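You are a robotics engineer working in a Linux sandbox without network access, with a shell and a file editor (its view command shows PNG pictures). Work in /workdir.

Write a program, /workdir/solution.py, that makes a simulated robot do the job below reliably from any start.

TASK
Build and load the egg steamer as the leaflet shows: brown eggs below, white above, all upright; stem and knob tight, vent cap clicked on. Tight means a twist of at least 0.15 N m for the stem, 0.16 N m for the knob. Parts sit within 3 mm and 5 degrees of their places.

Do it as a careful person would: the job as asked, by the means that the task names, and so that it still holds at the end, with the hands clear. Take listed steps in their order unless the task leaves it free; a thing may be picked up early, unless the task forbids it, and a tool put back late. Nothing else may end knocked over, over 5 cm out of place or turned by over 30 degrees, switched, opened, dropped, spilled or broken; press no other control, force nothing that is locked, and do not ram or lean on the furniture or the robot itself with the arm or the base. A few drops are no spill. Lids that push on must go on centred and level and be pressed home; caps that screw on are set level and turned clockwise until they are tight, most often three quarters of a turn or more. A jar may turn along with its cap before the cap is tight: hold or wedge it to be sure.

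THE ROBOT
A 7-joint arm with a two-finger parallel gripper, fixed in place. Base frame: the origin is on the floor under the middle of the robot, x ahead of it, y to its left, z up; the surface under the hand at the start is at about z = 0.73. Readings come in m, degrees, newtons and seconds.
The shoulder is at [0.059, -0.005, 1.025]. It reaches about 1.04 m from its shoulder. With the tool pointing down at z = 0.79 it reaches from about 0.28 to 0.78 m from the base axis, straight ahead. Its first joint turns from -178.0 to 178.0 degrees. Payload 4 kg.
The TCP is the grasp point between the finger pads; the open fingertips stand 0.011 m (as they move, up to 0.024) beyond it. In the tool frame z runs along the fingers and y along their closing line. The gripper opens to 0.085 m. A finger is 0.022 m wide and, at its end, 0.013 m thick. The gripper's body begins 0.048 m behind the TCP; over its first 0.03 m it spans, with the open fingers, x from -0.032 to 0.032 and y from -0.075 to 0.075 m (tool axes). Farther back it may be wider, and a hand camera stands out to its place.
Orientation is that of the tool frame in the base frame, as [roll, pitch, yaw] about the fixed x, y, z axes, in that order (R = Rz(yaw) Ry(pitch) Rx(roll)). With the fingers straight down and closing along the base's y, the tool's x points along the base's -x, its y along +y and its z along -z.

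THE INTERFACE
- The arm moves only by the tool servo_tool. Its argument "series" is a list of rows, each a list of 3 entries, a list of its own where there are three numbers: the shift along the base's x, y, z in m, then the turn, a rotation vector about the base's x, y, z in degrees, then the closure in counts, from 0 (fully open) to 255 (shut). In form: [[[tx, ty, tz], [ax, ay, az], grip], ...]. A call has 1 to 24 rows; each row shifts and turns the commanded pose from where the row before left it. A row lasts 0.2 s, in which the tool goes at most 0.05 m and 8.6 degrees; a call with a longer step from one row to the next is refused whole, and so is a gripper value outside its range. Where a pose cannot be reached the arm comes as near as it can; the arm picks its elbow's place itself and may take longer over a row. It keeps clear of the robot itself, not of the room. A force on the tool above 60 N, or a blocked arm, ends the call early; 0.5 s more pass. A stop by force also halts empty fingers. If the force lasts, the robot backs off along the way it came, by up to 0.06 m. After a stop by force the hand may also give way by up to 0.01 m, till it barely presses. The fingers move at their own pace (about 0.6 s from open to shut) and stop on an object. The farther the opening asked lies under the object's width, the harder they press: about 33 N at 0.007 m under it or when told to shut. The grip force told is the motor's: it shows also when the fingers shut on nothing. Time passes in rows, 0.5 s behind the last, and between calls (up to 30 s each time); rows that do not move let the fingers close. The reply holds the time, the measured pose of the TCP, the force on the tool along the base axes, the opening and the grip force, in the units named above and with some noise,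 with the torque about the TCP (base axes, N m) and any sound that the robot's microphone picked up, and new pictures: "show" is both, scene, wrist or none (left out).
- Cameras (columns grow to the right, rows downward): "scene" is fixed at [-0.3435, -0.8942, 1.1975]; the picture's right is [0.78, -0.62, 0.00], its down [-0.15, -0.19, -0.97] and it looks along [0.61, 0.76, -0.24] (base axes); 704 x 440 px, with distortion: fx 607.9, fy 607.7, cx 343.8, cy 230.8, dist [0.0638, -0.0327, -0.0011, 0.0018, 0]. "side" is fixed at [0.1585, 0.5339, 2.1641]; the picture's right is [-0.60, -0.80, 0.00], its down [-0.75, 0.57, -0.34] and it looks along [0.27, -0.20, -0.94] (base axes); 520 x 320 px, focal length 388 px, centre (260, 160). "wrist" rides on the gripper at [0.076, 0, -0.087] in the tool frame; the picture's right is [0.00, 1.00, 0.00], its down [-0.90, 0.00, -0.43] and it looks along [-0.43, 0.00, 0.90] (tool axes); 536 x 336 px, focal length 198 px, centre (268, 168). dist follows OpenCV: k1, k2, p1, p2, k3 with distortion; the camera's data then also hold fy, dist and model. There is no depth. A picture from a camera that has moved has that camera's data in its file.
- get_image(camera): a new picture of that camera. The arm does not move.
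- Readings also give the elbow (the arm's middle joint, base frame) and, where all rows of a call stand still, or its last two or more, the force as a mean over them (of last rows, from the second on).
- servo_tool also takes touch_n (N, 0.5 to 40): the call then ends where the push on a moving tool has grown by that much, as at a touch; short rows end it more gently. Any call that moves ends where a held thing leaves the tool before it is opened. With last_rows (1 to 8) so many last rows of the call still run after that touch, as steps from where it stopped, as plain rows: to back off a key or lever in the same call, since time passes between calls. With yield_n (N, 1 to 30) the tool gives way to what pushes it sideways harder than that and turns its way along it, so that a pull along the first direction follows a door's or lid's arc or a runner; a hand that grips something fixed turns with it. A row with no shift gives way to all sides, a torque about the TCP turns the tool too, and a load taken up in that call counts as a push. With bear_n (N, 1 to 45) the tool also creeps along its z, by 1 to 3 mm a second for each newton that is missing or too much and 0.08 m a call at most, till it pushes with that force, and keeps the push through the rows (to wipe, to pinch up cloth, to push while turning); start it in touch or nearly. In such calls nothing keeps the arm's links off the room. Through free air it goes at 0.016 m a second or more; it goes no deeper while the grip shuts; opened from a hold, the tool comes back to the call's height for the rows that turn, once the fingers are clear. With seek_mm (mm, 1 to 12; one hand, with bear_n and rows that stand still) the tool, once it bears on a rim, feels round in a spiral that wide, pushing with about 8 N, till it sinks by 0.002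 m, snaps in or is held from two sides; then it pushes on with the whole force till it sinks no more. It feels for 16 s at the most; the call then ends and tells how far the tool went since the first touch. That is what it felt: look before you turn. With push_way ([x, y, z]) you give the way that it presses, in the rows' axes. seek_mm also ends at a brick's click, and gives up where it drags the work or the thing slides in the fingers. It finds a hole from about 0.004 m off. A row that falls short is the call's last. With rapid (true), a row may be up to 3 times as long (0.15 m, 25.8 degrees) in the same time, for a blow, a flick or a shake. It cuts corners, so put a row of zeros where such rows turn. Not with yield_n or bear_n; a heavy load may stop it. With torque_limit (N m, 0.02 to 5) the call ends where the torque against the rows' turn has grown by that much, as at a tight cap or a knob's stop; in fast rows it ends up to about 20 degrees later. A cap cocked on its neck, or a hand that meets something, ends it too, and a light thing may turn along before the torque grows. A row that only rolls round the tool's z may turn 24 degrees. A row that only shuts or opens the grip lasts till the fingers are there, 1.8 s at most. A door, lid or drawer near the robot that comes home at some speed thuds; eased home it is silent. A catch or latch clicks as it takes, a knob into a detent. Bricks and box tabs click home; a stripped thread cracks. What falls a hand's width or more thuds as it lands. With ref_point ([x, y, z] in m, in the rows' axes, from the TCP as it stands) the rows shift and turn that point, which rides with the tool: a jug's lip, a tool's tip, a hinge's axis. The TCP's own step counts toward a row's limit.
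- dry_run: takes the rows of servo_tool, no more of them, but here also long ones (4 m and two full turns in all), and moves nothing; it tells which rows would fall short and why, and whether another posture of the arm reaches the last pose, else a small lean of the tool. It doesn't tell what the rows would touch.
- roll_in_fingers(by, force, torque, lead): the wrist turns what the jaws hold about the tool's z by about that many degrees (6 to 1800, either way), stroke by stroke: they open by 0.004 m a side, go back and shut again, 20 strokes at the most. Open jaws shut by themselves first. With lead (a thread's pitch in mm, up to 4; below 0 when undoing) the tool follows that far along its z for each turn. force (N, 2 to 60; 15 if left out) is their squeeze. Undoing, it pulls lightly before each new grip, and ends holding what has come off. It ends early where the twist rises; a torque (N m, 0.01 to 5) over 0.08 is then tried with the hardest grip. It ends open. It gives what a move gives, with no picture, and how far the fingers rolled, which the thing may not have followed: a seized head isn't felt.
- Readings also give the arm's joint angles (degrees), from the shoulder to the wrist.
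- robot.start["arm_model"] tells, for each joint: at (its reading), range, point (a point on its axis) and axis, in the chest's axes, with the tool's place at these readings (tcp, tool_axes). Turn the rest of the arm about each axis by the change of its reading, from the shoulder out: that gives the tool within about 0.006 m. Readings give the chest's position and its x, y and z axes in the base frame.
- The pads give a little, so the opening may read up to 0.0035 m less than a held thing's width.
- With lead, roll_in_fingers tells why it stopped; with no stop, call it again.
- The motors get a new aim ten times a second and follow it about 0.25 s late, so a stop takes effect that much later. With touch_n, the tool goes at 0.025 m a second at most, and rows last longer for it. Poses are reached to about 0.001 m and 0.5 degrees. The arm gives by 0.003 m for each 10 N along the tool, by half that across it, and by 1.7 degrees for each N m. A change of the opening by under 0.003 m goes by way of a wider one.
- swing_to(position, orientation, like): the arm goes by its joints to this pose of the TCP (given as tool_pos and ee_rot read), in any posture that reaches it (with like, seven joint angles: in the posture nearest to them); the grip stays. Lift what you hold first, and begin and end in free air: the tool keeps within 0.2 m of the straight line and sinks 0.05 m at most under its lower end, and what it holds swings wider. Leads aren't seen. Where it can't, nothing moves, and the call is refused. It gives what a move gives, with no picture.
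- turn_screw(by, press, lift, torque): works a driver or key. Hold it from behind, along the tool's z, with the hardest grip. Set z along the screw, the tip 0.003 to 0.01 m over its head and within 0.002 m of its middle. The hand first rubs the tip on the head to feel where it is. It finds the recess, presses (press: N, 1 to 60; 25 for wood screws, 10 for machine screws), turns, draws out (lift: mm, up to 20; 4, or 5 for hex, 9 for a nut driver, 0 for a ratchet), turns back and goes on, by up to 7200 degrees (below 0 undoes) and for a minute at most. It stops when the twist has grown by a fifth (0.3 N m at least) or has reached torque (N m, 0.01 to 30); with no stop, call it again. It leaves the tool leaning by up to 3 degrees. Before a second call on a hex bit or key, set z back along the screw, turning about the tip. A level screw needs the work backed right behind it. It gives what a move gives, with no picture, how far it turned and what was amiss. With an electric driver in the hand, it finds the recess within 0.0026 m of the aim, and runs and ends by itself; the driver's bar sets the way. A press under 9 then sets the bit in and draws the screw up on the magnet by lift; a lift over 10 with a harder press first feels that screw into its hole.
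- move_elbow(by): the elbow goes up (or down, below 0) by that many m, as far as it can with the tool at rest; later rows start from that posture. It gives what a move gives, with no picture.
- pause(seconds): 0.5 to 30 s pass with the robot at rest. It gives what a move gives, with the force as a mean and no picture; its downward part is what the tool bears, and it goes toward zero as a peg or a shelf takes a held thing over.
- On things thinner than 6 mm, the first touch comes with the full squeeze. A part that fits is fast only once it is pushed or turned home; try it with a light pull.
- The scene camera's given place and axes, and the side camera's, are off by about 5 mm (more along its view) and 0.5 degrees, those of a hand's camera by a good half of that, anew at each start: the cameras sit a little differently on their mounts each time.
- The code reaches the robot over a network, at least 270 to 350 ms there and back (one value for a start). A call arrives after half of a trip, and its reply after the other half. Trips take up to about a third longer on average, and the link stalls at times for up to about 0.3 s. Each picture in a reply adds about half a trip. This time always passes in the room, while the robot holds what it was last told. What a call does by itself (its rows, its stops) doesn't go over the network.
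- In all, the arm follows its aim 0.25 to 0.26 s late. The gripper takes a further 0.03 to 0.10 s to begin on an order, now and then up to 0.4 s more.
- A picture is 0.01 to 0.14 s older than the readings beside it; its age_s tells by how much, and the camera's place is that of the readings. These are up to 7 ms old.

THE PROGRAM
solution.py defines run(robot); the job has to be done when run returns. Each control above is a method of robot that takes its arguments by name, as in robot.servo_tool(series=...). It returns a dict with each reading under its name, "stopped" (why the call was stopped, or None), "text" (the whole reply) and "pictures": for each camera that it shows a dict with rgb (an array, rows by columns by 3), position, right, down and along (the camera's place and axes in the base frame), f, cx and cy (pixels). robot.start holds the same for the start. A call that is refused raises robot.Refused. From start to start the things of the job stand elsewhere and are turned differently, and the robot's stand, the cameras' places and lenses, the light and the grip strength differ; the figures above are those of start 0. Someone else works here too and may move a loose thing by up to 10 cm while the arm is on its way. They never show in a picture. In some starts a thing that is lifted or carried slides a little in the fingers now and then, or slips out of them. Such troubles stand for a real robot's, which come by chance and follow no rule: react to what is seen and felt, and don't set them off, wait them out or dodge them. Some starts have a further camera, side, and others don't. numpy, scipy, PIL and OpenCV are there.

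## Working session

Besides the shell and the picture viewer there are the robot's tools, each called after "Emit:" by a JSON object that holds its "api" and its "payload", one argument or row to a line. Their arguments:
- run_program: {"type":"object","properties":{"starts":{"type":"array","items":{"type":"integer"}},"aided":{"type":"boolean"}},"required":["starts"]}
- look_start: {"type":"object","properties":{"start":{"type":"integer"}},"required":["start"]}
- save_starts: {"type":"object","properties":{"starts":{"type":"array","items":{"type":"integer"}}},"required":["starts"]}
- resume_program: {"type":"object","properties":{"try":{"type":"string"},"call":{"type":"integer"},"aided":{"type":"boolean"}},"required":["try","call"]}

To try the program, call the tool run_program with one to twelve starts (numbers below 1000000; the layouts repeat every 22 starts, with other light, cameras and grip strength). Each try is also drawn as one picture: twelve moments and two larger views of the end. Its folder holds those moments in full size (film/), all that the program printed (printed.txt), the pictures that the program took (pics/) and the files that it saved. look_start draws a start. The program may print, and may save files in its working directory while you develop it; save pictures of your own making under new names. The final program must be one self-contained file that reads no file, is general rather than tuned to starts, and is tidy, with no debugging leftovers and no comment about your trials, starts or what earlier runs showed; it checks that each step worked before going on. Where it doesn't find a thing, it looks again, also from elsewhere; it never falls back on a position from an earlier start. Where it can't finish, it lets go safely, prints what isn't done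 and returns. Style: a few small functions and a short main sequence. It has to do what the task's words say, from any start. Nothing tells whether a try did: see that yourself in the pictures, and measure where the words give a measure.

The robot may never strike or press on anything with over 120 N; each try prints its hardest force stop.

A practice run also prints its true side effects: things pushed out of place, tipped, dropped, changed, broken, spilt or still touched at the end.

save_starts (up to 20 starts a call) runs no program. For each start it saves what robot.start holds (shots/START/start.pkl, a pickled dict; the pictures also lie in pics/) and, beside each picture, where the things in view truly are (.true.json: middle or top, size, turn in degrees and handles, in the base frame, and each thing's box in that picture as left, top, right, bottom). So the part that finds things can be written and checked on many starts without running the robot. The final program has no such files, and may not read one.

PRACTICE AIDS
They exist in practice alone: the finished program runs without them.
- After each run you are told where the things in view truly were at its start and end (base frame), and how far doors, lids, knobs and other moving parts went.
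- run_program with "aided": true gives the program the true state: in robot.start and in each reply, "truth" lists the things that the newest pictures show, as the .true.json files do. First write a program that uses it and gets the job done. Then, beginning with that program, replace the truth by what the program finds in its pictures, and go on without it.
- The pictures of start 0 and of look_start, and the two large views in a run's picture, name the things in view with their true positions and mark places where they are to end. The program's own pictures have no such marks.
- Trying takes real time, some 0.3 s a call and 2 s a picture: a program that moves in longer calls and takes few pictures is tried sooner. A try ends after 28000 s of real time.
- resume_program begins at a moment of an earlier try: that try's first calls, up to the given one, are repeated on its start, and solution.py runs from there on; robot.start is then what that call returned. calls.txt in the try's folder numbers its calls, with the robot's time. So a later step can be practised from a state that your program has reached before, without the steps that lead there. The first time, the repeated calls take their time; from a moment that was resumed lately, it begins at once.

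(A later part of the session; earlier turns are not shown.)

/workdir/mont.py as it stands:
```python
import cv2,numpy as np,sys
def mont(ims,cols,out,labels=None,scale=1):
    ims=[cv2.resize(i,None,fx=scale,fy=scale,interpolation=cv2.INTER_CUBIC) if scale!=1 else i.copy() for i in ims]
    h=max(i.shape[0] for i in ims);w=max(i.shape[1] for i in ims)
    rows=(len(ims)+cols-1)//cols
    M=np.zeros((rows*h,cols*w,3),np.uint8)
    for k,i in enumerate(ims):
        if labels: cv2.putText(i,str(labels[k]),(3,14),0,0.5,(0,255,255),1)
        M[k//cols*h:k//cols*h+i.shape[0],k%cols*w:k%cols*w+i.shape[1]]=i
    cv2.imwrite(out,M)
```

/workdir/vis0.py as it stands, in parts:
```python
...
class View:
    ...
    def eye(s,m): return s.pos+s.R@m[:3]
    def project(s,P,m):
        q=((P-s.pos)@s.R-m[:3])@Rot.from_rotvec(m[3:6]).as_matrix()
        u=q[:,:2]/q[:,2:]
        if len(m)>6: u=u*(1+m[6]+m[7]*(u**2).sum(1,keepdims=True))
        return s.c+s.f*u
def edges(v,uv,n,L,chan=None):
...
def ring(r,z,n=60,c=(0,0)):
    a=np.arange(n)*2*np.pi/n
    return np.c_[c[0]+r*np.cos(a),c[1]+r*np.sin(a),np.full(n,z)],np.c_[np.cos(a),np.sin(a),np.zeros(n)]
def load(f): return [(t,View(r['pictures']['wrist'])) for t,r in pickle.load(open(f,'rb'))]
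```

View /workdir/v/a.png

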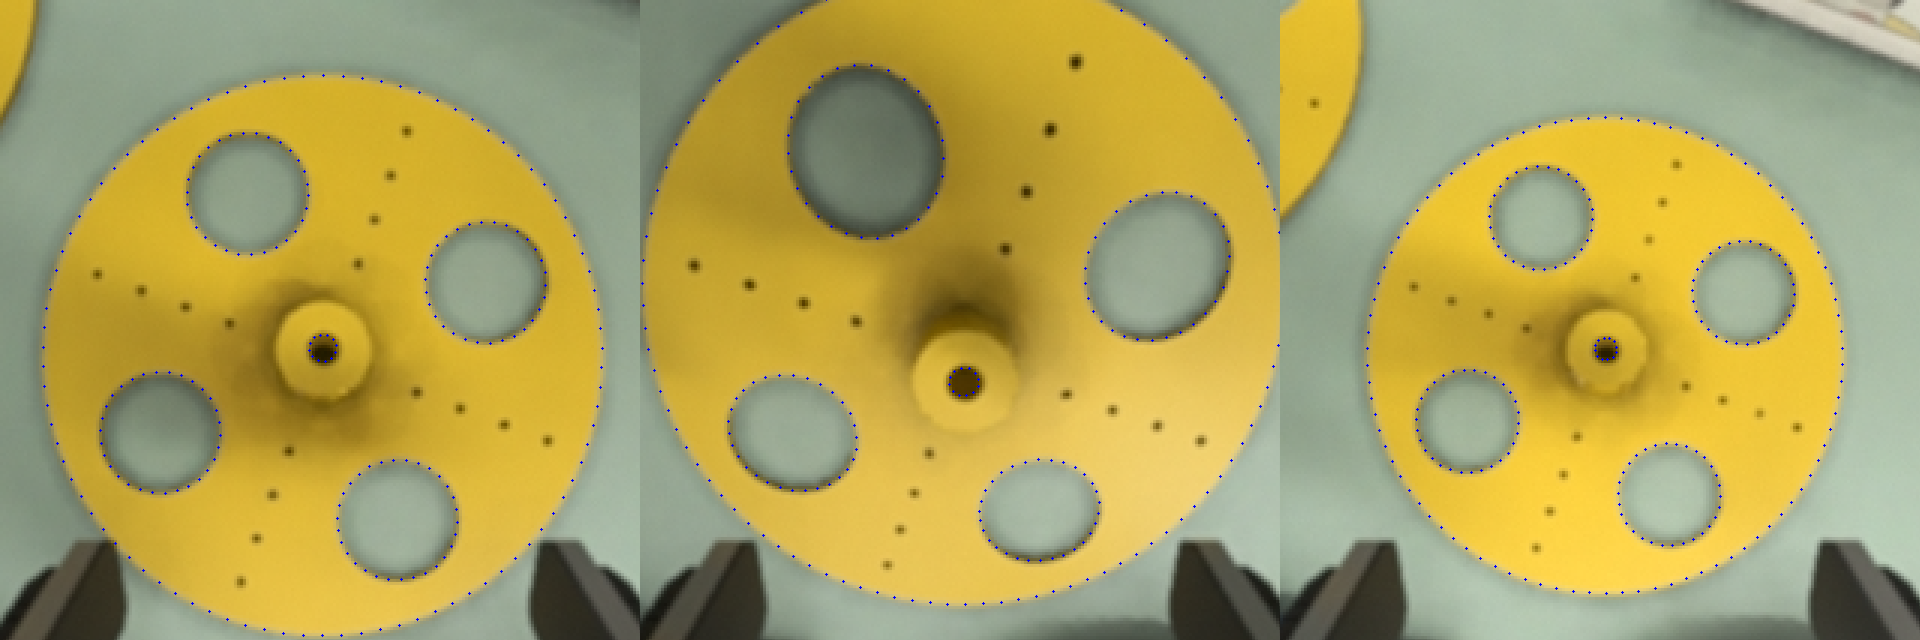

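```bash
cd /workdir
cat > lib1.py <<'E'
import numpy as np, pickle, time
from scipy.spatial.transform import Rotation as Rot
np.set_printoptions(precision=4,suppress=True,linewidth=200)
UP=np.array([0,0,1.])
DOWN=np.diag([1.,-1,-1])
def wrap(a,period=360): return (a+period/2)%period-period/2
def azimuth(p): return np.degrees(np.arctan2(p[1],p[0]-0.06))
def level(a): return np.array([np.cos(np.radians(a)),np.sin(np.radians(a)),0])
def spin(v): return Rot.from_rotvec(v,degrees=True).as_matrix()
def turn_of(R): return Rot.from_matrix(R).as_rotvec(degrees=True)
def hand_axes(heading,tilt=0,toward=None):
    toward=heading if toward is None else toward
    return spin(tilt*level(toward-90))@spin(heading*UP)@DOWN
def split(R):
    axis=np.cross(-UP,R[:,2]);s=np.linalg.norm(axis)
    lean=axis/max(s,1e-9)*np.degrees(np.arctan2(s,-R[2,2]))
    x=spin(-lean)@R[:,0]
    return np.degrees(np.arctan2(x[1],x[0])),lean
class Arm:
    def __init__(s,robot):
        s.robot=robot;s.grip=0;s.log=[];s.take(robot.start,True)
    def take(s,r,sync=False):
        s.r=r;s.pos=np.array(r['tool_pos']);s.axes=Rot.from_euler('xyz',r['ee_rot'],degrees=True).as_matrix()
        if sync or r['stopped']: s.aim=s.pos,s.axes
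        return r
    def say(s,tag=''):
        r=s.r
        ex=[l for l in r['text'].split('\n') if l.split(':')[0] not in('t','tool_pos','ee_rot','contact_force','moment','width','finger_force','joint angles','elbow','chest position','chest axes',"joints allow a turn about the tool's z of")]
        print(tag,'t',r['t'],r['tool_pos'],'e',np.round(1000*(s.pos-s.aim[0]),1),'F',r['contact_force'],'M',r['moment'],'w',r['width'],r['finger_force'],'q',np.round(r['joint angles']).astype(int),ex or '')
    def rows(s,poses,**kw):
        for i in range(0,len(poses),24):
            series=[]
            for p,R in poses[i:i+24]:
                series.append([(p-s.aim[0]).tolist(),turn_of(R@s.aim[1].T).tolist(),int(s.grip)]);s.aim=p,R
            s.take(s.robot.servo_tool(series=series,**kw))
            if s.r['stopped']:break
        return s.r['stopped']
    def path(s,p,R,step=0.04,dstep=7):
        ends=[]
        for q,A in (s.aim,(p,R)):
            h,lean=split(A);az=azimuth(q)
            ends.append(np.r_[np.hypot(q[0]-0.06,q[1]),az,q[2],az+wrap(h-az),lean])
        a,b=ends
        n=int(np.ceil(max(1.1*np.linalg.norm(p-s.aim[0])/step,np.linalg.norm(b[3:]-a[3:])/dstep,1)))
        return [(c[0]*level(c[1])+[0.06,0,c[2]],spin(c[4:])@spin(c[3]*UP)@DOWN) for c in np.linspace(a,b,n+1)[1:]]
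    def go(s,p=None,R=None,step=0.04,still=0,check=True,**kw):
        p=s.aim[0] if p is None else np.array(p,float);R=s.aim[1] if R is None else R
        st=s.rows(s.path(p,R,step)+[(p,R)]*still,**kw)
        if check and (st or np.linalg.norm(s.pos-p)>0.008 or np.linalg.norm(turn_of(s.axes@R.T))>3):
            s.say('FAIL');s.save();raise RuntimeError('move')
        return st
    def exact(s,p,R=None,tol=0.0004,n=6):
        p=np.array(p,float);s.go(p,R,step=0.02);E=[]
        for i in range(n):
            e=p-s.pos;E.append(round(1000*np.linalg.norm(e),1))
            if np.linalg.norm(e)<tol:break
            s.go(s.aim[0]+e*0.7)
        print('   exact',E)
    def fingers(s,g):
        s.grip=g;s.rows([s.aim])
    def swing(s,p,R,like=None):
        kw={} if like is None else dict(like=like)
        s.take(s.robot.swing_to(position=list(map(float,p)),orientation=Rot.from_matrix(R).as_euler('xyz',degrees=True).tolist(),**kw));s.aim=np.array(p,float),R
    def pic(s,tag,cam='wrist'):
        r=s.robot.get_image(camera=cam);r['pose']=s.r;s.log.append((tag,r));return r
    def look(s,tag,T,yaw,tilt,dist,az=None):
        R=hand_axes(yaw,tilt,az);cam=np.array(T)-R@np.array([-0.43,0,0.903])*dist+R@np.array([0.9,0,0.43])*(-0.1*dist)
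        s.go(cam-R@np.array([0.076,0,-0.087]),R,still=1);return s.pic(tag)
    def save(s): pickle.dump(s.log,open('log.pkl','wb'))
E
cat lib1.py > solution.py; cat >> solution.py <<'E'
def run(robot):
    a=Arm(robot)
    a.swing([0.5,0.1,1.0],hand_axes(0),[8,30,0,80,0,70,8])
    T=[0.488,0.13,0.76]
    for yaw,tilt,dist in [(15,0,0.2),(15,-25,0.2),(90,-25,0.19),(150,-20,0.19),(90,15,0.22),(-60,-25,0.2)]:
        a.look('pan',T,yaw,tilt,dist);a.say()
    a.go([0.45,0,0.95],hand_axes(0))
    for yaw,tilt,dist in [(0,0,0.17),(0,-25,0.17),(90,-35,0.17),(-90,-35,0.17)]:
        a.look('stem',[0.361,0.102,0.78],yaw,tilt,dist);a.say()
    a.go([0.42,-0.1,1.0],hand_axes(60))
    for yaw,tilt,dist in [(90,0,0.15),(90,-25,0.15),(150,-10,0.15)]:
        a.look('cap',[0.472,-0.142,0.74],yaw,tilt,dist);a.say()
    a.go(a.pos+[0,0,0.2]);a.go([0.45,-0.1,1.05],hand_axes(0))
    for yaw,tilt,dist in [(0,65,0.22),(-40,60,0.2),(0,20,0.17),(90,-25,0.17)]:
        a.look('dome',[0.608,-0.118,0.88],yaw,tilt,dist);a.say()
    a.go([0.5,-0.25,1.05],hand_axes(-90))
    for yaw,tilt,dist in [(-90,0,0.25),(-140,0,0.22)]:
        a.look('knob',[0.562,-0.249,0.74],yaw,tilt,dist);a.say()
    a.go([0.5,-0.25,1.05]);a.go([0.45,0.35,1.0],hand_axes(0))
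    for yaw,tilt,dist in [(60,0,0.17),(0,-30,0.18),(120,-30,0.18),(180,-30,0.18)]:
        a.look('egg',[0.365,0.296,0.758],yaw,tilt,dist);a.say()
    a.go([0.45,0.35,1.0],hand_axes(0))
    for yaw,tilt,dist in [(0,0,0.17),(0,-30,0.18),(180,-30,0.18)]:
        a.look('egg2',[0.5,0.372,0.765],yaw,tilt,dist);a.say()
    a.go([0.45,0.35,1.0],hand_axes(0))
    for g in (50,100,150,200,255):
        a.fingers(g);a.say(g);a.pic('g%d'%g)
    a.save()
E
```

```text
(no output)
```

Emit:
{"api": "run_program", "payload": {
  "starts": [18]
}}

```text
start 18: the program crashed; ended at 77 s after 33 calls; force stops 0; side effects: none; picture: runs/005_start18/film.png
truly, at the start (base frame, m): steamer pan middle [0.488, 0.13, 0.757], turned -90.0 degrees; egg rack middle [0.711, 0.463, 0.741], turned -90.0 degrees; egg rack middle [0.663, 0.265, 0.741], turned -90.0 degrees; large egg middle [0.586, 0.56, 0.758], turned -96.0 degrees; large egg middle [0.483, 0.577, 0.758], turned -20.0 degrees; large egg middle [0.362, 0.478, 0.758], turned -172.0 degrees; large egg middle [0.365, 0.296, 0.758], turned 15.0 degrees; large egg middle [0.398, 0.58, 0.758], turned 105.0 degrees; large egg middle [0.498, 0.435, 0.765], turned -88.0 degrees; large egg middle [0.5, 0.372, 0.765], turned -88.0 degrees; large egg middle [0.503, 0.309, 0.765], turned -88.0 degrees; steamer dome middle [0.608, -0.118, 0.81], turned -89.0 degrees; stem middle [0.361, 0.102, 0.769], turned 94.0 degrees; knob middle [0.562, -0.249, 0.74], turned -10.0 degrees; vent cap middle [0.472, -0.142, 0.737], turned -37.0 degrees; leaflet middle [0.891, 0.071, 0.863], turned -90.0 degrees
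truly, at the end (base frame, m): steamer pan middle [0.488, 0.13, 0.757], turned -90.0 degrees; egg rack middle [0.711, 0.463, 0.741], turned -90.0 degrees; egg rack middle [0.663, 0.265, 0.741], turned -90.0 degrees; large egg middle [0.586, 0.56, 0.758], turned -96.0 degrees; large egg middle [0.483, 0.577, 0.758], turned -20.0 degrees; large egg middle [0.362, 0.478, 0.758], turned -172.0 degrees; large egg middle [0.365, 0.296, 0.758], turned 15.0 degrees; large egg middle [0.398, 0.58, 0.758], turned 105.0 degrees; large egg middle [0.498, 0.435, 0.765], turned -88.0 degrees; large egg middle [0.5, 0.372, 0.765], turned -88.0 degrees; large egg middle [0.503, 0.309, 0.765], turned -88.0 degrees; steamer dome middle [0.64, -0.092, 0.81], turned -95.0 degrees; stem middle [0.361, 0.102, 0.769], turned 94.0 degrees; knob middle [0.562, -0.249, 0.74], turned -10.0 degrees; vent cap middle [0.472, -0.142, 0.737], turned -37.0 degrees; red checked towel middle [0.461, -0.374, 0.75]
1.2 -0.2  0.4] F [-0.1, -0.7, -0.5] M [-0.02, -0.01, -0.03] w 0.0853 0.1 q [34 42 -1 90 23 65 43] 
 t 20.3 [0.47, 0.141, 0.8512] e [0.2 0.5 0.2] F [0.5, -0.9, -0.1] M [0.0, 0.0, 0.02] w 0.0853 0.0 q [ 23  28 -11 117  44  34  81] 
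 t 23.8 [0.487, 0.0968, 0.8772] e [-1.  -0.7  0.5] F [0.2, 0.4, -0.4] M [-0.02, -0.03, -0.02] w 0.0853 0.1 q [-15  31 -24 105  -4  45  87] 
 t 29.8 [0.5061, 0.0984, 0.856] e [ 0.1 -0.5 -0. ] F [1.2, 0.0, -0.3] M [-0.02, 0.01, -0.01] w 0.0853 0.0 q [  6  41  13  91 -32  68 -38] 
 t 35.1 [0.3415, 0.1015, 0.8543] e [-1.3 -0.5  0.5] F [-0.1, 0.1, 0.0] M [0.02, 0.01, 0.02] w 0.0853 0.1 q [ 22  17   4 129  -2  34 -17] 
 t 37.5 [0.3743, 0.1021, 0.8562] e [-1.4  0.1  1.6] F [0.2, 0.2, 0.6] M [0.02, -0.02, 0.0] w 0.0853 0.0 q [ 15  35   3 102  -8  67  -7] 
 t 42.1 [0.3617, 0.1299, 0.8529] e [0.7 0.5 2. ] F [0.6, -1.2, -0.6] M [0.01, 0.01, 0.05] w 0.0853 0.1 q [ 39  37  -9 108  31  66  22] 
 t 50.0 [0.3602, 0.0751, 0.8533] e [-0.8  0.5  2.4] F [0.1, 0.2, -0.8] M [0.04, 0.01, -0.03] w 0.0853 0.0 q [-15  28   5 130 -50  49 -28] 
 t 58.3 [0.4704, -0.1668, 0.7975] e [-1.6  0.2  2.6] F [-0.6, -0.1, 0.3] M [-0.03, 0.0, 0.02] w 0.0853 0.0 q [-30  38 -11 106  11  37 102] 
 t 60.7 [0.4711, -0.1409, 0.804] e [-0.9  0.6  3.7] F [0.7, -0.2, 0.0] M [0.0, -0.01, 0.0] w 0.0853 0.0 q [ 10  38  16 113  29  32  68] 
 t 64.1 [0.4827, -0.149, 0.8017] e [-2.4  0.5  3.3] F [-0.4, 0.5, 0.1] M [-0.03, 0.0, -0.02] w 0.0853 0.0 q [-33  36 -21 114  35  26 136] 
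FAIL t 77.0 [0.4905, -0.1141, 0.9539] e [-7.2  3.9 23.8] F [0.1, -0.9, 0.0] M [0.01, 0.01, 0.0] w 0.0853 0.1 q [ -56   17  -28  145 -146   33  175] ['out of reach, approached as far as the arm can: row 9 (row 9: joint 4, 7 at its end (1 is at the shoulder); short by 0.008 m and 4.0 degrees)']
Traceback (most recent call last):
  File "solution.py", line 84, in run
    a.look('dome',[0.608,-0.118,0.88],yaw,tilt,dist);a.say()
    ~~~~~~^^^^^^^^^^^^^^^^^^^^^^^^^^^^^^^^^^^^^^^^^^
  File "solution.py", line 68, in look
    s.go(cam-R@np.array([0.076,0,-0.087]),R,still=1);return s.pic(tag)
    ~~~~^^^^^^^^^^^^^^^^^^^^^^^^^^^^^^^^^^^^^^^^^^^^
  File "solution.py", line 50, in go
    s.say('FAIL');s.save();raise RuntimeError('move')
                           ^^^^^^^^^^^^^^^^^^^^^^^^^^
RuntimeError: move
```

```bash
cd /workdir; python3 -c "
from mont import *
import pickle,glob
L=pickle.load(open(sorted(glob.glob('runs/*'))[-1]+'/log.pkl','rb'))
I=[r['pictures']['wrist']['rgb'][:,:,::-1] for t,r in L]
mont([i[20:280,130:406] for i in I[:28]],7,'v/a.png',labels=[f'{k} {t}' for k,(t,r) in enumerate(L)])
"
```

```text
(no output)
```

View /workdir/v/a.png

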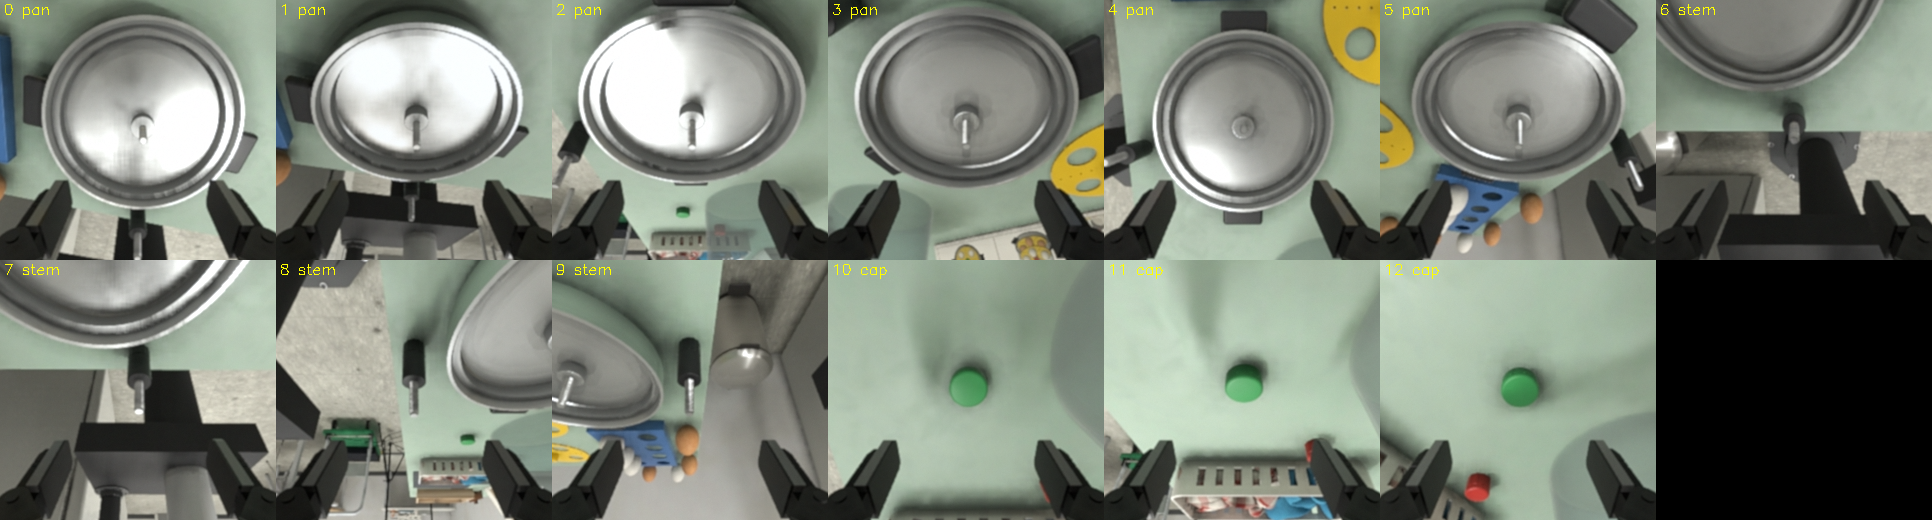

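```bash
cd /workdir
cat > meas1.py <<'E'
from vis0 import *
from mont import mont
m=np.load('m18.npy')
L=load('runs/005_start18/log.pkl')
def ortho(v,c,az,w=0.11,z0=0.725,z1=0.80,s=4000):
    # resample on the vertical plane through c facing the camera
    d=v.eye(m)[:2]-c;d/=np.linalg.norm(d);t=np.array([-d[1],d[0]])
    X,Z=np.meshgrid(np.arange(-w,w,1/s),np.arange(z1,z0,-1/s))
    P=np.c_[c[0]+X.ravel()*t[0],c[1]+X.ravel()*t[1],Z.ravel()]
    uv=v.project(P,m).astype(np.float32).reshape(*X.shape,2)
    im=cv2.remap(v.rgb,uv[...,0],uv[...,1],cv2.INTER_CUBIC).clip(0,255).astype(np.uint8)[:,:,::-1].copy()
    for z in np.arange(0.73,z1,0.01): y=int((z1-z)*s);cv2.line(im,(0,y),(20,y),(0,0,255),1);cv2.putText(im,'%d'%round((z-.73)*1000),(22,y+4),0,.4,(0,0,255))
    for x in np.arange(-0.02,0.021,0.01): cv2.line(im,(int((x+w)*s),0),(int((x+w)*s),12),(0,0,255),1)
    return im
def circ(V,x,Ls,free,nn=90):
    x=np.array(x,float)
    for Lx in Ls:
        obs=[]
        for v in V:
            P,N=ring(x[3],x[2],nn,x[:2]);uv=v.project(P,m);t=np.roll(uv,-1,0)-np.roll(uv,1,0);t/=np.linalg.norm(t,axis=1)[:,None];n=np.c_[-t[:,1],t[:,0]]
            e,ok=edges(v,uv,n,Lx);ok&=uv[:,1]<200;obs.append((e,n,ok))
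        def res(y):
            z=x.copy();z[free]=y
            return np.concatenate([((v.project(ring(z[3],z[2],nn,z[:2])[0],m)-e)*n).sum(1)[ok] for v,(e,n,ok) in zip(V,obs)])
        s=least_squares(res,x[free],loss='cauchy',f_scale=0.3,x_scale='jac');x[free]=s.x
    print(x*1000,np.median(abs(s.fun)),len(s.fun));return x
if __name__=='__main__':
    V=[v for t,v in L if t=='pan']
    x=circ(V,[0.488,0.13,0.766,0.098],[4,3,2,1.5],[0,1,2,3])
    c=x[:2]
    I=[ortho(V[k],c,0,0.03,0.72,0.82,6000) for k in (2,3)]+[ortho(L[k][1],np.array([0.361,0.102]),0,0.03,0.72,0.82,6000) for k in (8,9)]
    # radial profile across the pan, in the plane through the camera
    mont(I,4,'v/a.png')
    I=[]
    for k in (3,4):
        v=V[k];im=cv2.resize(v.rgb[:,:,::-1].astype(np.uint8),None,fx=4,fy=4,interpolation=cv2.INTER_CUBIC)
        for p in v.project(ring(x[3],x[2],90,c)[0],m): cv2.circle(im,tuple((p*4+1.5).astype(int)),1,(255,0,0),-1)
        I.append(im[60:1000,600:1600])
    mont(I,2,'v/b.png',scale=0.8)
E
python3 meas1.py
```

```text
[487.6546 130.4588 764.273   99.1298] 0.21571603938793418 353
```

View /workdir/v/a.png

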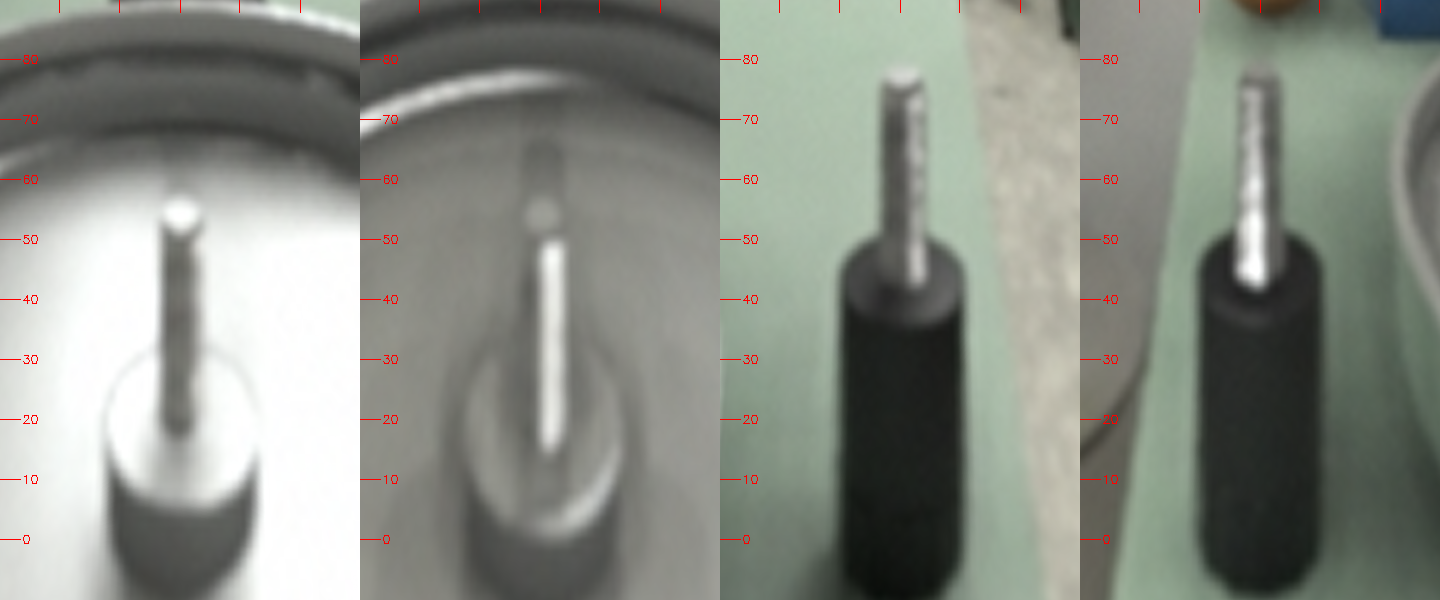

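View /workdir/v/b.png

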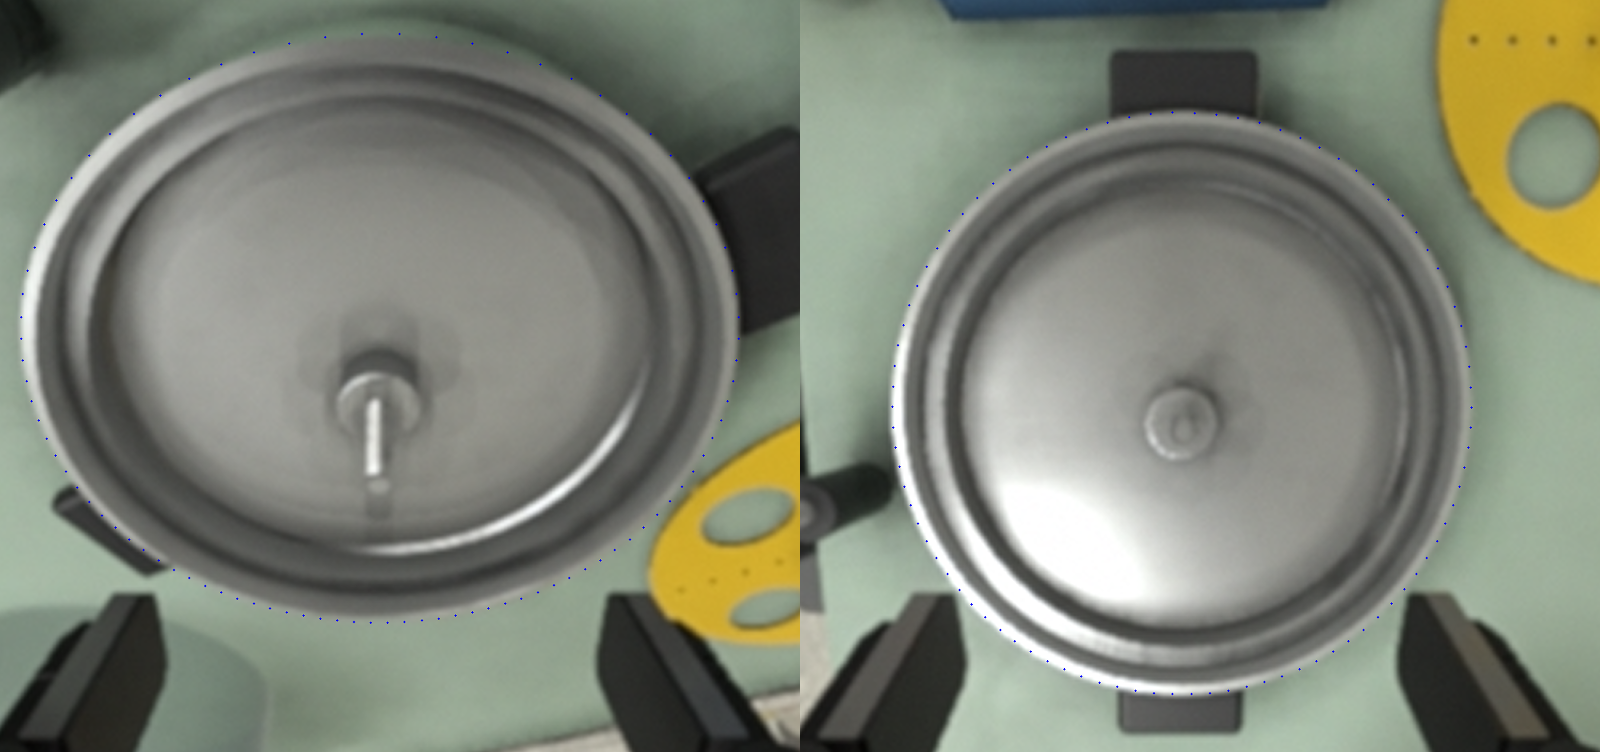

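```bash
cd /workdir
cat lib1.py > solution.py; cat >> solution.py <<'E'
def run(robot):
    a=Arm(robot);T0=time.time()
    def tm(x): print('  wall',x,round(time.time()-T0,1),'sim',a.r['t'])
    a.swing([0.45,0.3,1.0],hand_axes(0),[35,30,0,80,0,70,35]);tm('swing')
    for g in (50,100,150,200,255,0):
        a.fingers(g);print(g,a.r['width'],a.r['finger_force'],a.r['t']);a.pic('g%d'%g)
    tm('pics')
    for yaw,tilt,dist in [(0,0,0.17),(0,-30,0.18),(90,-30,0.18),(180,-30,0.18)]:
        a.look('egg2',[0.5,0.372,0.765],yaw,tilt,dist)
    tm('eggs')
    a.go([0.55,0.3,0.9],hand_axes(0));a.grip=110
    a.go([0.6627,0.2656,0.80]);a.exact([0.6627,0.2656,0.765]);a.exact([0.6627,0.2656,0.7585]);a.say('at hub');a.pic('athub')
    a.fingers(255);a.say('closed');a.pic('held')
    a.go(a.aim[0]+[0,0,0.09],step=0.02,still=3);a.say('lifted');a.pic('held')
    P=np.array([0.48765,0.13046,0.73])
    a.go(P+[0,0,0.11]);a.pic('over');a.exact(P+[0,0,0.054+0.0285+0.004]);a.pic('over');tm('over')
    a.go(a.aim[0]-[0,0,0.045],step=0.003,touch_n=3,check=False);a.say('touch');a.pic('touch');tm('touch')
    if a.pos[2]>P[2]+0.06:
        a.rows([a.aim]*3,bear_n=10,seek_mm=4);a.say('seek')
    a.fingers(110);a.say('open');a.go(a.aim[0]+[0,0,0.1]);r=a.pic('done');print([t for t in r['truth'] if 'rack' in t['name']])
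    S=np.array([0.361,0.102,0.73])
    a.go(S+[0,0,0.13],hand_axes(0));a.exact(S+[0,0,0.06]);a.exact(S+[0,0,0.040]);a.pic('atstem')
    a.fingers(255);a.say('closed');a.go(S+[0,0,0.13],step=0.02,still=3);a.say('lifted');a.pic('stem')
    a.go(P+[0,0,0.13]);a.exact(P+[0,0,0.054+0.04+0.004]);a.pic('stem')
    a.go(a.aim[0]-[0,0,0.025],step=0.002,touch_n=3,check=False);a.say('touch');a.pic('stem');tm('stem')
    a.save()
E
```

```text
(no output)
```

Emit:
{"api": "run_program", "payload": {
  "starts": [18],
  "aided": true
}}

```text
start 18: the program ran to its end; ended at 108 s after 79 calls; force stops 0; side effects: es stem is still touched; picture: runs/006_start18/film.png
truly, at the start (base frame, m): steamer pan middle [0.488, 0.13, 0.757], turned -90.0 degrees; egg rack middle [0.711, 0.463, 0.741], turned -90.0 degrees; egg rack middle [0.663, 0.265, 0.741], turned -90.0 degrees; large egg middle [0.586, 0.56, 0.758], turned -96.0 degrees; large egg middle [0.483, 0.577, 0.758], turned -20.0 degrees; large egg middle [0.362, 0.478, 0.758], turned -172.0 degrees; large egg middle [0.365, 0.296, 0.758], turned 15.0 degrees; large egg middle [0.398, 0.58, 0.758], turned 105.0 degrees; large egg middle [0.498, 0.435, 0.765], turned -88.0 degrees; large egg middle [0.5, 0.372, 0.765], turned -88.0 degrees; large egg middle [0.503, 0.309, 0.765], turned -88.0 degrees; steamer dome middle [0.608, -0.118, 0.81], turned -89.0 degrees; stem middle [0.361, 0.102, 0.769], turned 94.0 degrees; knob middle [0.562, -0.249, 0.74], turned -10.0 degrees; vent cap middle [0.472, -0.142, 0.737], turned -37.0 degrees; leaflet middle [0.891, 0.071, 0.863], turned -90.0 degrees
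truly, at the end (base frame, m): steamer pan middle [0.488, 0.131, 0.757], turned -90.0 degrees; egg rack middle [0.711, 0.463, 0.741], turned -90.0 degrees; egg rack middle [0.487, 0.131, 0.761], turned -90.0 degrees; large egg middle [0.586, 0.56, 0.758], turned -96.0 degrees; large egg middle [0.483, 0.577, 0.758], turned -20.0 degrees; large egg middle [0.362, 0.478, 0.758], turned -172.0 degrees; large egg middle [0.365, 0.296, 0.758], turned 15.0 degrees; large egg middle [0.398, 0.58, 0.758], turned 105.0 degrees; large egg middle [0.498, 0.435, 0.765], turned -88.0 degrees; large egg middle [0.5, 0.372, 0.765], turned -88.0 degrees; large egg middle [0.503, 0.309, 0.765], turned -88.0 degrees; steamer dome middle [0.608, -0.118, 0.81], turned -89.0 degrees; stem middle [0.488, 0.131, 0.815], turned 94.0 degrees; knob middle [0.562, -0.249, 0.74], turned -10.0 degrees; vent cap middle [0.472, -0.142, 0.737], turned -37.0 degrees; egg holder middle [0.467, 0.402, 0.74], turned -88.0 degrees
 np.float64(0.6), np.float64(0.6), np.float64(0.9), np.float64(1.6)]
   exact [np.float64(1.7), np.float64(0.2)]
at hub t 52.9 [0.6628, 0.2655, 0.7583] e [-0.7  0.8 -0.3] F [-1.1, 0.0, 0.8] M [-0.01, 0.0, -0.02] w 0.0488 0.1 q [ 36  66  33  54 -33  68  -7] 
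closed t 54.7 [0.6627, 0.2657, 0.7585] e [-0.8  1.  -0.1] F [-0.1, -0.1, 0.0] M [-0.02, -0.03, 0.03] w 0.0259 32.7 q [ 36  66  33  54 -33  68  -7] ['mean force: [-0.16, -0.04, -0.05]']
lifted t 57.6 [0.6633, 0.2646, 0.8498] e [-0.2 -0.1  1.2] F [-0.3, -0.6, -1.1] M [-0.02, 0.02, -0.01] w 0.0259 32.7 q [ 36  60  36  49 -31  78  -9] ['mean force: [0.07, 0.38, -0.54]']
   exact [np.float64(2.0), np.float64(1.1), np.float64(1.6), np.float64(0.6), np.float64(1.3), np.float64(0.7)]
  wall over 99.8 sim 68.5
touch t 73.2 [0.4871, 0.1302, 0.7785] e [0. 0. 0.] F [0.9, -0.4, 0.4] M [0.0, 0.01, 0.01] w 0.0259 33.2 q [ 38  43  31 107 -34  40  14] ["stopped in row 16: the force on the tool changed by as much as was asked; the commanded pose now lies on the row's line, as far along as the tool got"]
  wall touch 109.4 sim 73.2
open t 75.0 [0.4871, 0.1302, 0.7785] e [0. 0. 0.] F [-0.1, 0.2, 0.6] M [0.01, -0.03, 0.0] w 0.048 0.1 q [ 38  43  31 107 -34  40  14] ['mean force: [0.11, 0.01, -0.23]']
[{'name': 'egg rack', 'centre': [0.711, 0.463, 0.741], 'size': [0.168, 0.168, 0.022], 'yaw': -90.0, 'tilt': 0, 'foot_top_z': [0.73, 0.752]}, {'name': 'egg rack', 'centre': [0.487, 0.13, 0.761], 'size': [0.168, 0.168, 0.022], 'yaw': -90.0, 'tilt': 0, 'foot_top_z': [0.75, 0.772]}]
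   exact [np.float64(2.0), np.float64(0.5), np.float64(1.3), np.float64(0.6), np.float64(0.5), np.float64(0.6)]
   exact [np.float64(2.1), np.float64(0.9), np.float64(1.7), np.float64(0.6), np.float64(0.6), np.float64(0.7)]
closed t 96.2 [0.3602, 0.1018, 0.7699] e [-0.6  0.7 -1.9] F [0.1, 0.2, 0.2] M [0.01, 0.0, -0.01] w 0.022 33.4 q [ 37  34  25 132 -40  22  22] ['mean force: [-0.05, -0.13, -0.01]']
lifted t 98.7 [0.361, 0.1023, 0.8588] e [ 0.   0.3 -1.2] F [-1.3, 0.2, -1.7] M [0.01, -0.03, -0.01] w 0.022 32.7 q [ 50  22  41 127 -22  39   6] ['mean force: [-0.08, -0.24, -0.24]']
   exact [np.float64(2.5), np.float64(0.8), np.float64(0.4)]
touch t 107.1 [0.487, 0.1305, 0.8157] e [0. 0. 0.] F [0.8, -0.2, -2.1] M [0.02, 0.05, -0.01] w 0.022 32.1 q [ 40  39  34 105 -30  45  11] ["stopped in row 8: the force on the tool changed by as much as was asked; the commanded pose now lies on the row's line, as far along as the tool got"]
  wall stem 161.5 sim 107.1
```

```bash
cd /workdir; cat > last.py <<'E'
from mont import *
import pickle,glob,sys
d=sorted(glob.glob('runs/*'))[-1]
L=pickle.load(open(d+'/log.pkl','rb'))
a=int(sys.argv[1]) if len(sys.argv)>1 else 0
I=[list(r['pictures'].values())[0]['rgb'][:,:,::-1] for t,r in L]
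mont([i[20:336,110:426] for i in I[a:]],6,'v/a.png',labels=[f'{k} {t}' for k,(t,r) in enumerate(L)][a:])
E
python3 last.py 4; head -c 1500 runs/006*/printed.txt; tail -2 runs/006*/calls.txt
```

```text
  wall swing 9.2 sim 9.6
50 0.0684 0.0 10.8
100 0.0524 0.0 12.5
150 0.0351 0.1 14.2
200 0.0184 0.1 15.9
255 0.0001 24.2 17.6
0 0.0848 0.1 19.8
  wall pics 26.7 sim 19.8
  wall eggs 46.1 sim 34.0
   exact [np.float64(3.5), np.float64(1.4), np.float64(0.6), np.float64(0.6), np.float64(0.9), np.float64(1.6)]
   exact [np.float64(1.7), np.float64(0.2)]
at hub t 52.9 [0.6628, 0.2655, 0.7583] e [-0.7  0.8 -0.3] F [-1.1, 0.0, 0.8] M [-0.01, 0.0, -0.02] w 0.0488 0.1 q [ 36  66  33  54 -33  68  -7] 
closed t 54.7 [0.6627, 0.2657, 0.7585] e [-0.8  1.  -0.1] F [-0.1, -0.1, 0.0] M [-0.02, -0.03, 0.03] w 0.0259 32.7 q [ 36  66  33  54 -33  68  -7] ['mean force: [-0.16, -0.04, -0.05]']
lifted t 57.6 [0.6633, 0.2646, 0.8498] e [-0.2 -0.1  1.2] F [-0.3, -0.6, -1.1] M [-0.02, 0.02, -0.01] w 0.0259 32.7 q [ 36  60  36  49 -31  78  -9] ['mean force: [0.07, 0.38, -0.54]']
   exact [np.float64(2.0), np.float64(1.1), np.float64(1.6), np.float64(0.6), np.float64(1.3), np.float64(0.7)]
  wall over 99.8 sim 68.5
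touch t 73.2 [0.4871, 0.1302, 0.7785] e [0. 0. 0.] F [0.9, -0.4, 0.4] M [0.0, 0.01, 0.01] w 0.0259 33.2 q [ 38  43  31 107 -34  40  14] ["stopped in row 16: the force on the tool changed by as much as was asked; the commanded pose now lies on the row's line, as far along as the tool got"]
  wall touch 109.4 sim 73.2
open t 75.0 [0.4871, 0.1302, 0.7785] e [0. 0. 0.] F [-0.1, 0.2, 0.6] M [0.01, -0.03, 0.0] w 0.048 0.1 q [ 38  43  31 107 -34  40  14] ['mean force: [0.11, 0.01, -0.23]']
[{'name':78 107.1 s servo_tool
79 107.4 s get_image
```

View /workdir/v/a.png

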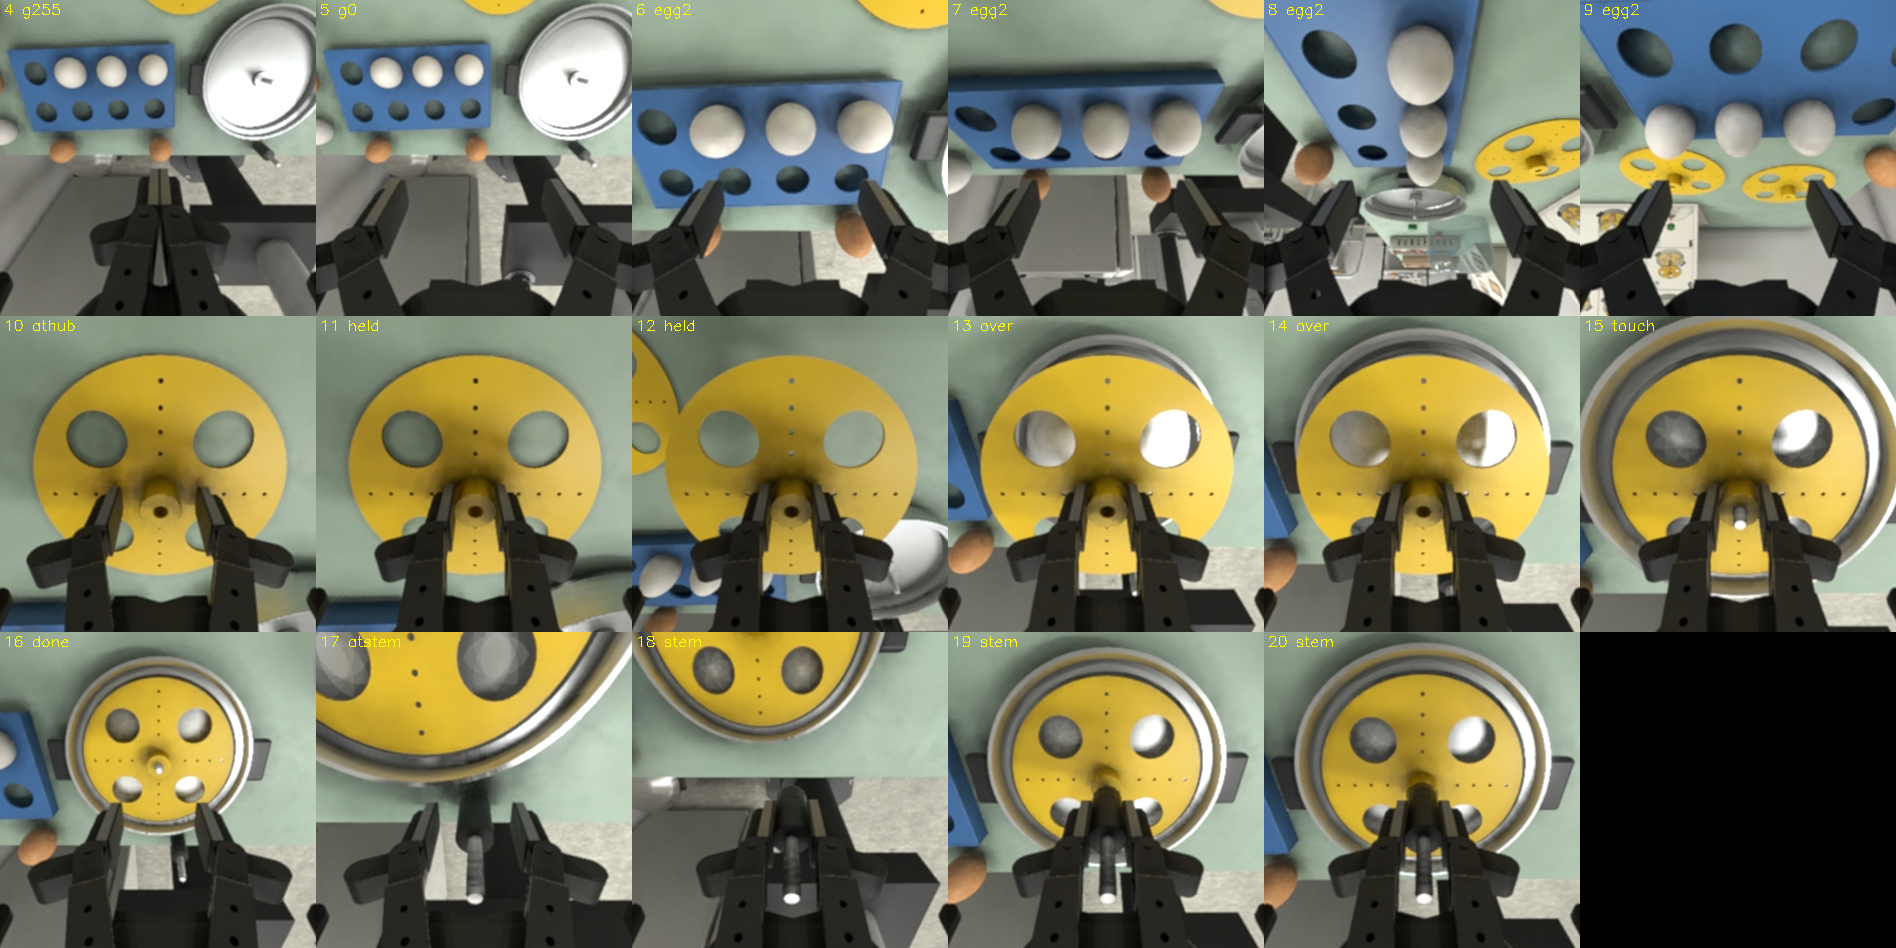

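```bash
cd /workdir
cat lib1.py > solution.py; cat >> solution.py <<'E'
def tr(r,*names): print('   ',[(t['name'],t['centre'],t['yaw'],t['tilt']) for t in r['truth'] if t['name'] in names and abs(t['centre'][1]-0.13)<0.1])
def run(robot):
    a=Arm(robot) if 'tool_pos' in robot.start else None
    if a is None:
        robot.start=robot.pause(seconds=0.5);a=Arm(robot)
    a.grip=255;T0=time.time()
    for i in range(8):
        a.take(robot.roll_in_fingers(by=360,force=15,torque=0.22,lead=1.0),True);a.say('roll')
        tr(a.pic('roll'),'stem','egg rack','steamer pan');print(time.time()-T0)
        if 'twist' in a.r['text'] or 'tight' in a.r['text']: break
    a.save()
E
```

```text
(no output)
```

Emit:
{"api": "resume_program", "payload": {
  "try": "006_start18",
  "call": 78,
  "aided": true
}}

```text
start 18: the program ran to its end; ended at 211 s after 8 calls; force stops 0; side effects: none; picture: runs/007_start18/film.png
truly, at the start (base frame, m): steamer pan middle [0.488, 0.13, 0.757], turned -90.0 degrees; egg rack middle [0.711, 0.463, 0.741], turned -90.0 degrees; egg rack middle [0.663, 0.265, 0.741], turned -90.0 degrees; large egg middle [0.586, 0.56, 0.758], turned -96.0 degrees; large egg middle [0.483, 0.577, 0.758], turned -20.0 degrees; large egg middle [0.362, 0.478, 0.758], turned -172.0 degrees; large egg middle [0.365, 0.296, 0.758], turned 15.0 degrees; large egg middle [0.398, 0.58, 0.758], turned 105.0 degrees; large egg middle [0.498, 0.435, 0.765], turned -88.0 degrees; large egg middle [0.5, 0.372, 0.765], turned -88.0 degrees; large egg middle [0.503, 0.309, 0.765], turned -88.0 degrees; steamer dome middle [0.608, -0.118, 0.81], turned -89.0 degrees; stem middle [0.361, 0.102, 0.769], turned 94.0 degrees; knob middle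 [0.562, -0.249, 0.74], turned -10.0 degrees; vent cap middle [0.472, -0.142, 0.737], turned -37.0 degrees; leaflet middle [0.891, 0.071, 0.863], turned -90.0 degrees
truly, at the end (base frame, m): steamer pan middle [0.487, 0.131, 0.757], turned -91.0 degrees; egg rack middle [0.711, 0.463, 0.741], turned -90.0 degrees; egg rack middle [0.487, 0.132, 0.761], turned -91.0 degrees; large egg middle [0.586, 0.56, 0.758], turned -96.0 degrees; large egg middle [0.483, 0.577, 0.758], turned -20.0 degrees; large egg middle [0.362, 0.478, 0.758], turned -172.0 degrees; large egg middle [0.365, 0.296, 0.758], turned 15.0 degrees; large egg middle [0.398, 0.58, 0.758], turned 105.0 degrees; large egg middle [0.498, 0.435, 0.765], turned -88.0 degrees; large egg middle [0.5, 0.372, 0.765], turned -88.0 degrees; large egg middle [0.503, 0.309, 0.765], turned -88.0 degrees; steamer dome middle [0.608, -0.118, 0.81], turned -89.0 degrees; stem middle [0.487, 0.131, 0.811], turned 84.0 degrees; knob middle [0.562, -0.249, 0.74], turned -10.0 degrees; vent cap middle [0.472, -0.142, 0.737], turned -37.0 degrees; egg holder middle [0.467, 0.402, 0.74], turned -88.0 degrees
roll t 127.0 [0.4879, 0.131, 0.8178] e [0. 0. 0.] F [0.6, 0.2, -0.1] M [0.01, -0.02, 0.0] w 0.0325 0.0 q [  54   48   60  106  -50   57 -152] ['mean force: [-0.09, -0.32, -0.24]', 'fingers rolled: 360.0', 'strokes: 3']
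    [('steamer pan', [0.487, 0.131, 0.757], -90.0, 0), ('egg rack', [0.487, 0.131, 0.761], -90.0, 0), ('stem', [0.487, 0.131, 0.813], 94.0, 0)]
33.422608613967896
roll t 158.7 [0.487, 0.131, 0.8167] e [0. 0. 0.] F [-0.2, -0.3, 0.0] M [0.0, -0.03, 0.0] w 0.0325 0.0 q [  50   45   53  106  -45   53 -156] ['mean force: [0.0, -0.14, -0.23]', 'fingers rolled: 360.0', 'strokes: 3']
    [('steamer pan', [0.487, 0.131, 0.757], -90.0, 0), ('egg rack', [0.487, 0.131, 0.761], -90.0, 0), ('stem', [0.487, 0.131, 0.812], 94.0, 0)]
83.9128429889679
roll t 189.7 [0.4875, 0.1313, 0.8157] e [0. 0. 0.] F [0.4, 0.1, -0.6] M [-0.05, 0.01, -0.01] w 0.0325 0.1 q [  49   44   51  106  -43   52 -158] ['mean force: [-0.12, 0.47, -0.37]', 'fingers rolled: 360.0', 'strokes: 3']
    [('steamer pan', [0.487, 0.131, 0.757], -90.0, 0), ('egg rack', [0.487, 0.131, 0.761], -90.0, 0), ('stem', [0.487, 0.131, 0.811], 94.0, 0)]
138.19313073158264
roll t 210.2 [0.4877, 0.1312, 0.8158] e [0. 0. 0.] F [-0.7, 0.1, -0.4] M [-0.04, 0.02, 0.0] w 0.0325 0.1 q [ 20  36   4 104  -4  40 -23] ['mean force: [-0.3, 0.12, -0.27]', 'fingers rolled: 2.0', 'strokes: 2', 'stopped: the twist at the wrist rose to the torque asked for']
    [('steamer pan', [0.487, 0.131, 0.757], -91.0, 0), ('egg rack', [0.487, 0.132, 0.761], -91.0, 0), ('stem', [0.487, 0.131, 0.811], 84.0, 0)]
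170.35018634796143
```

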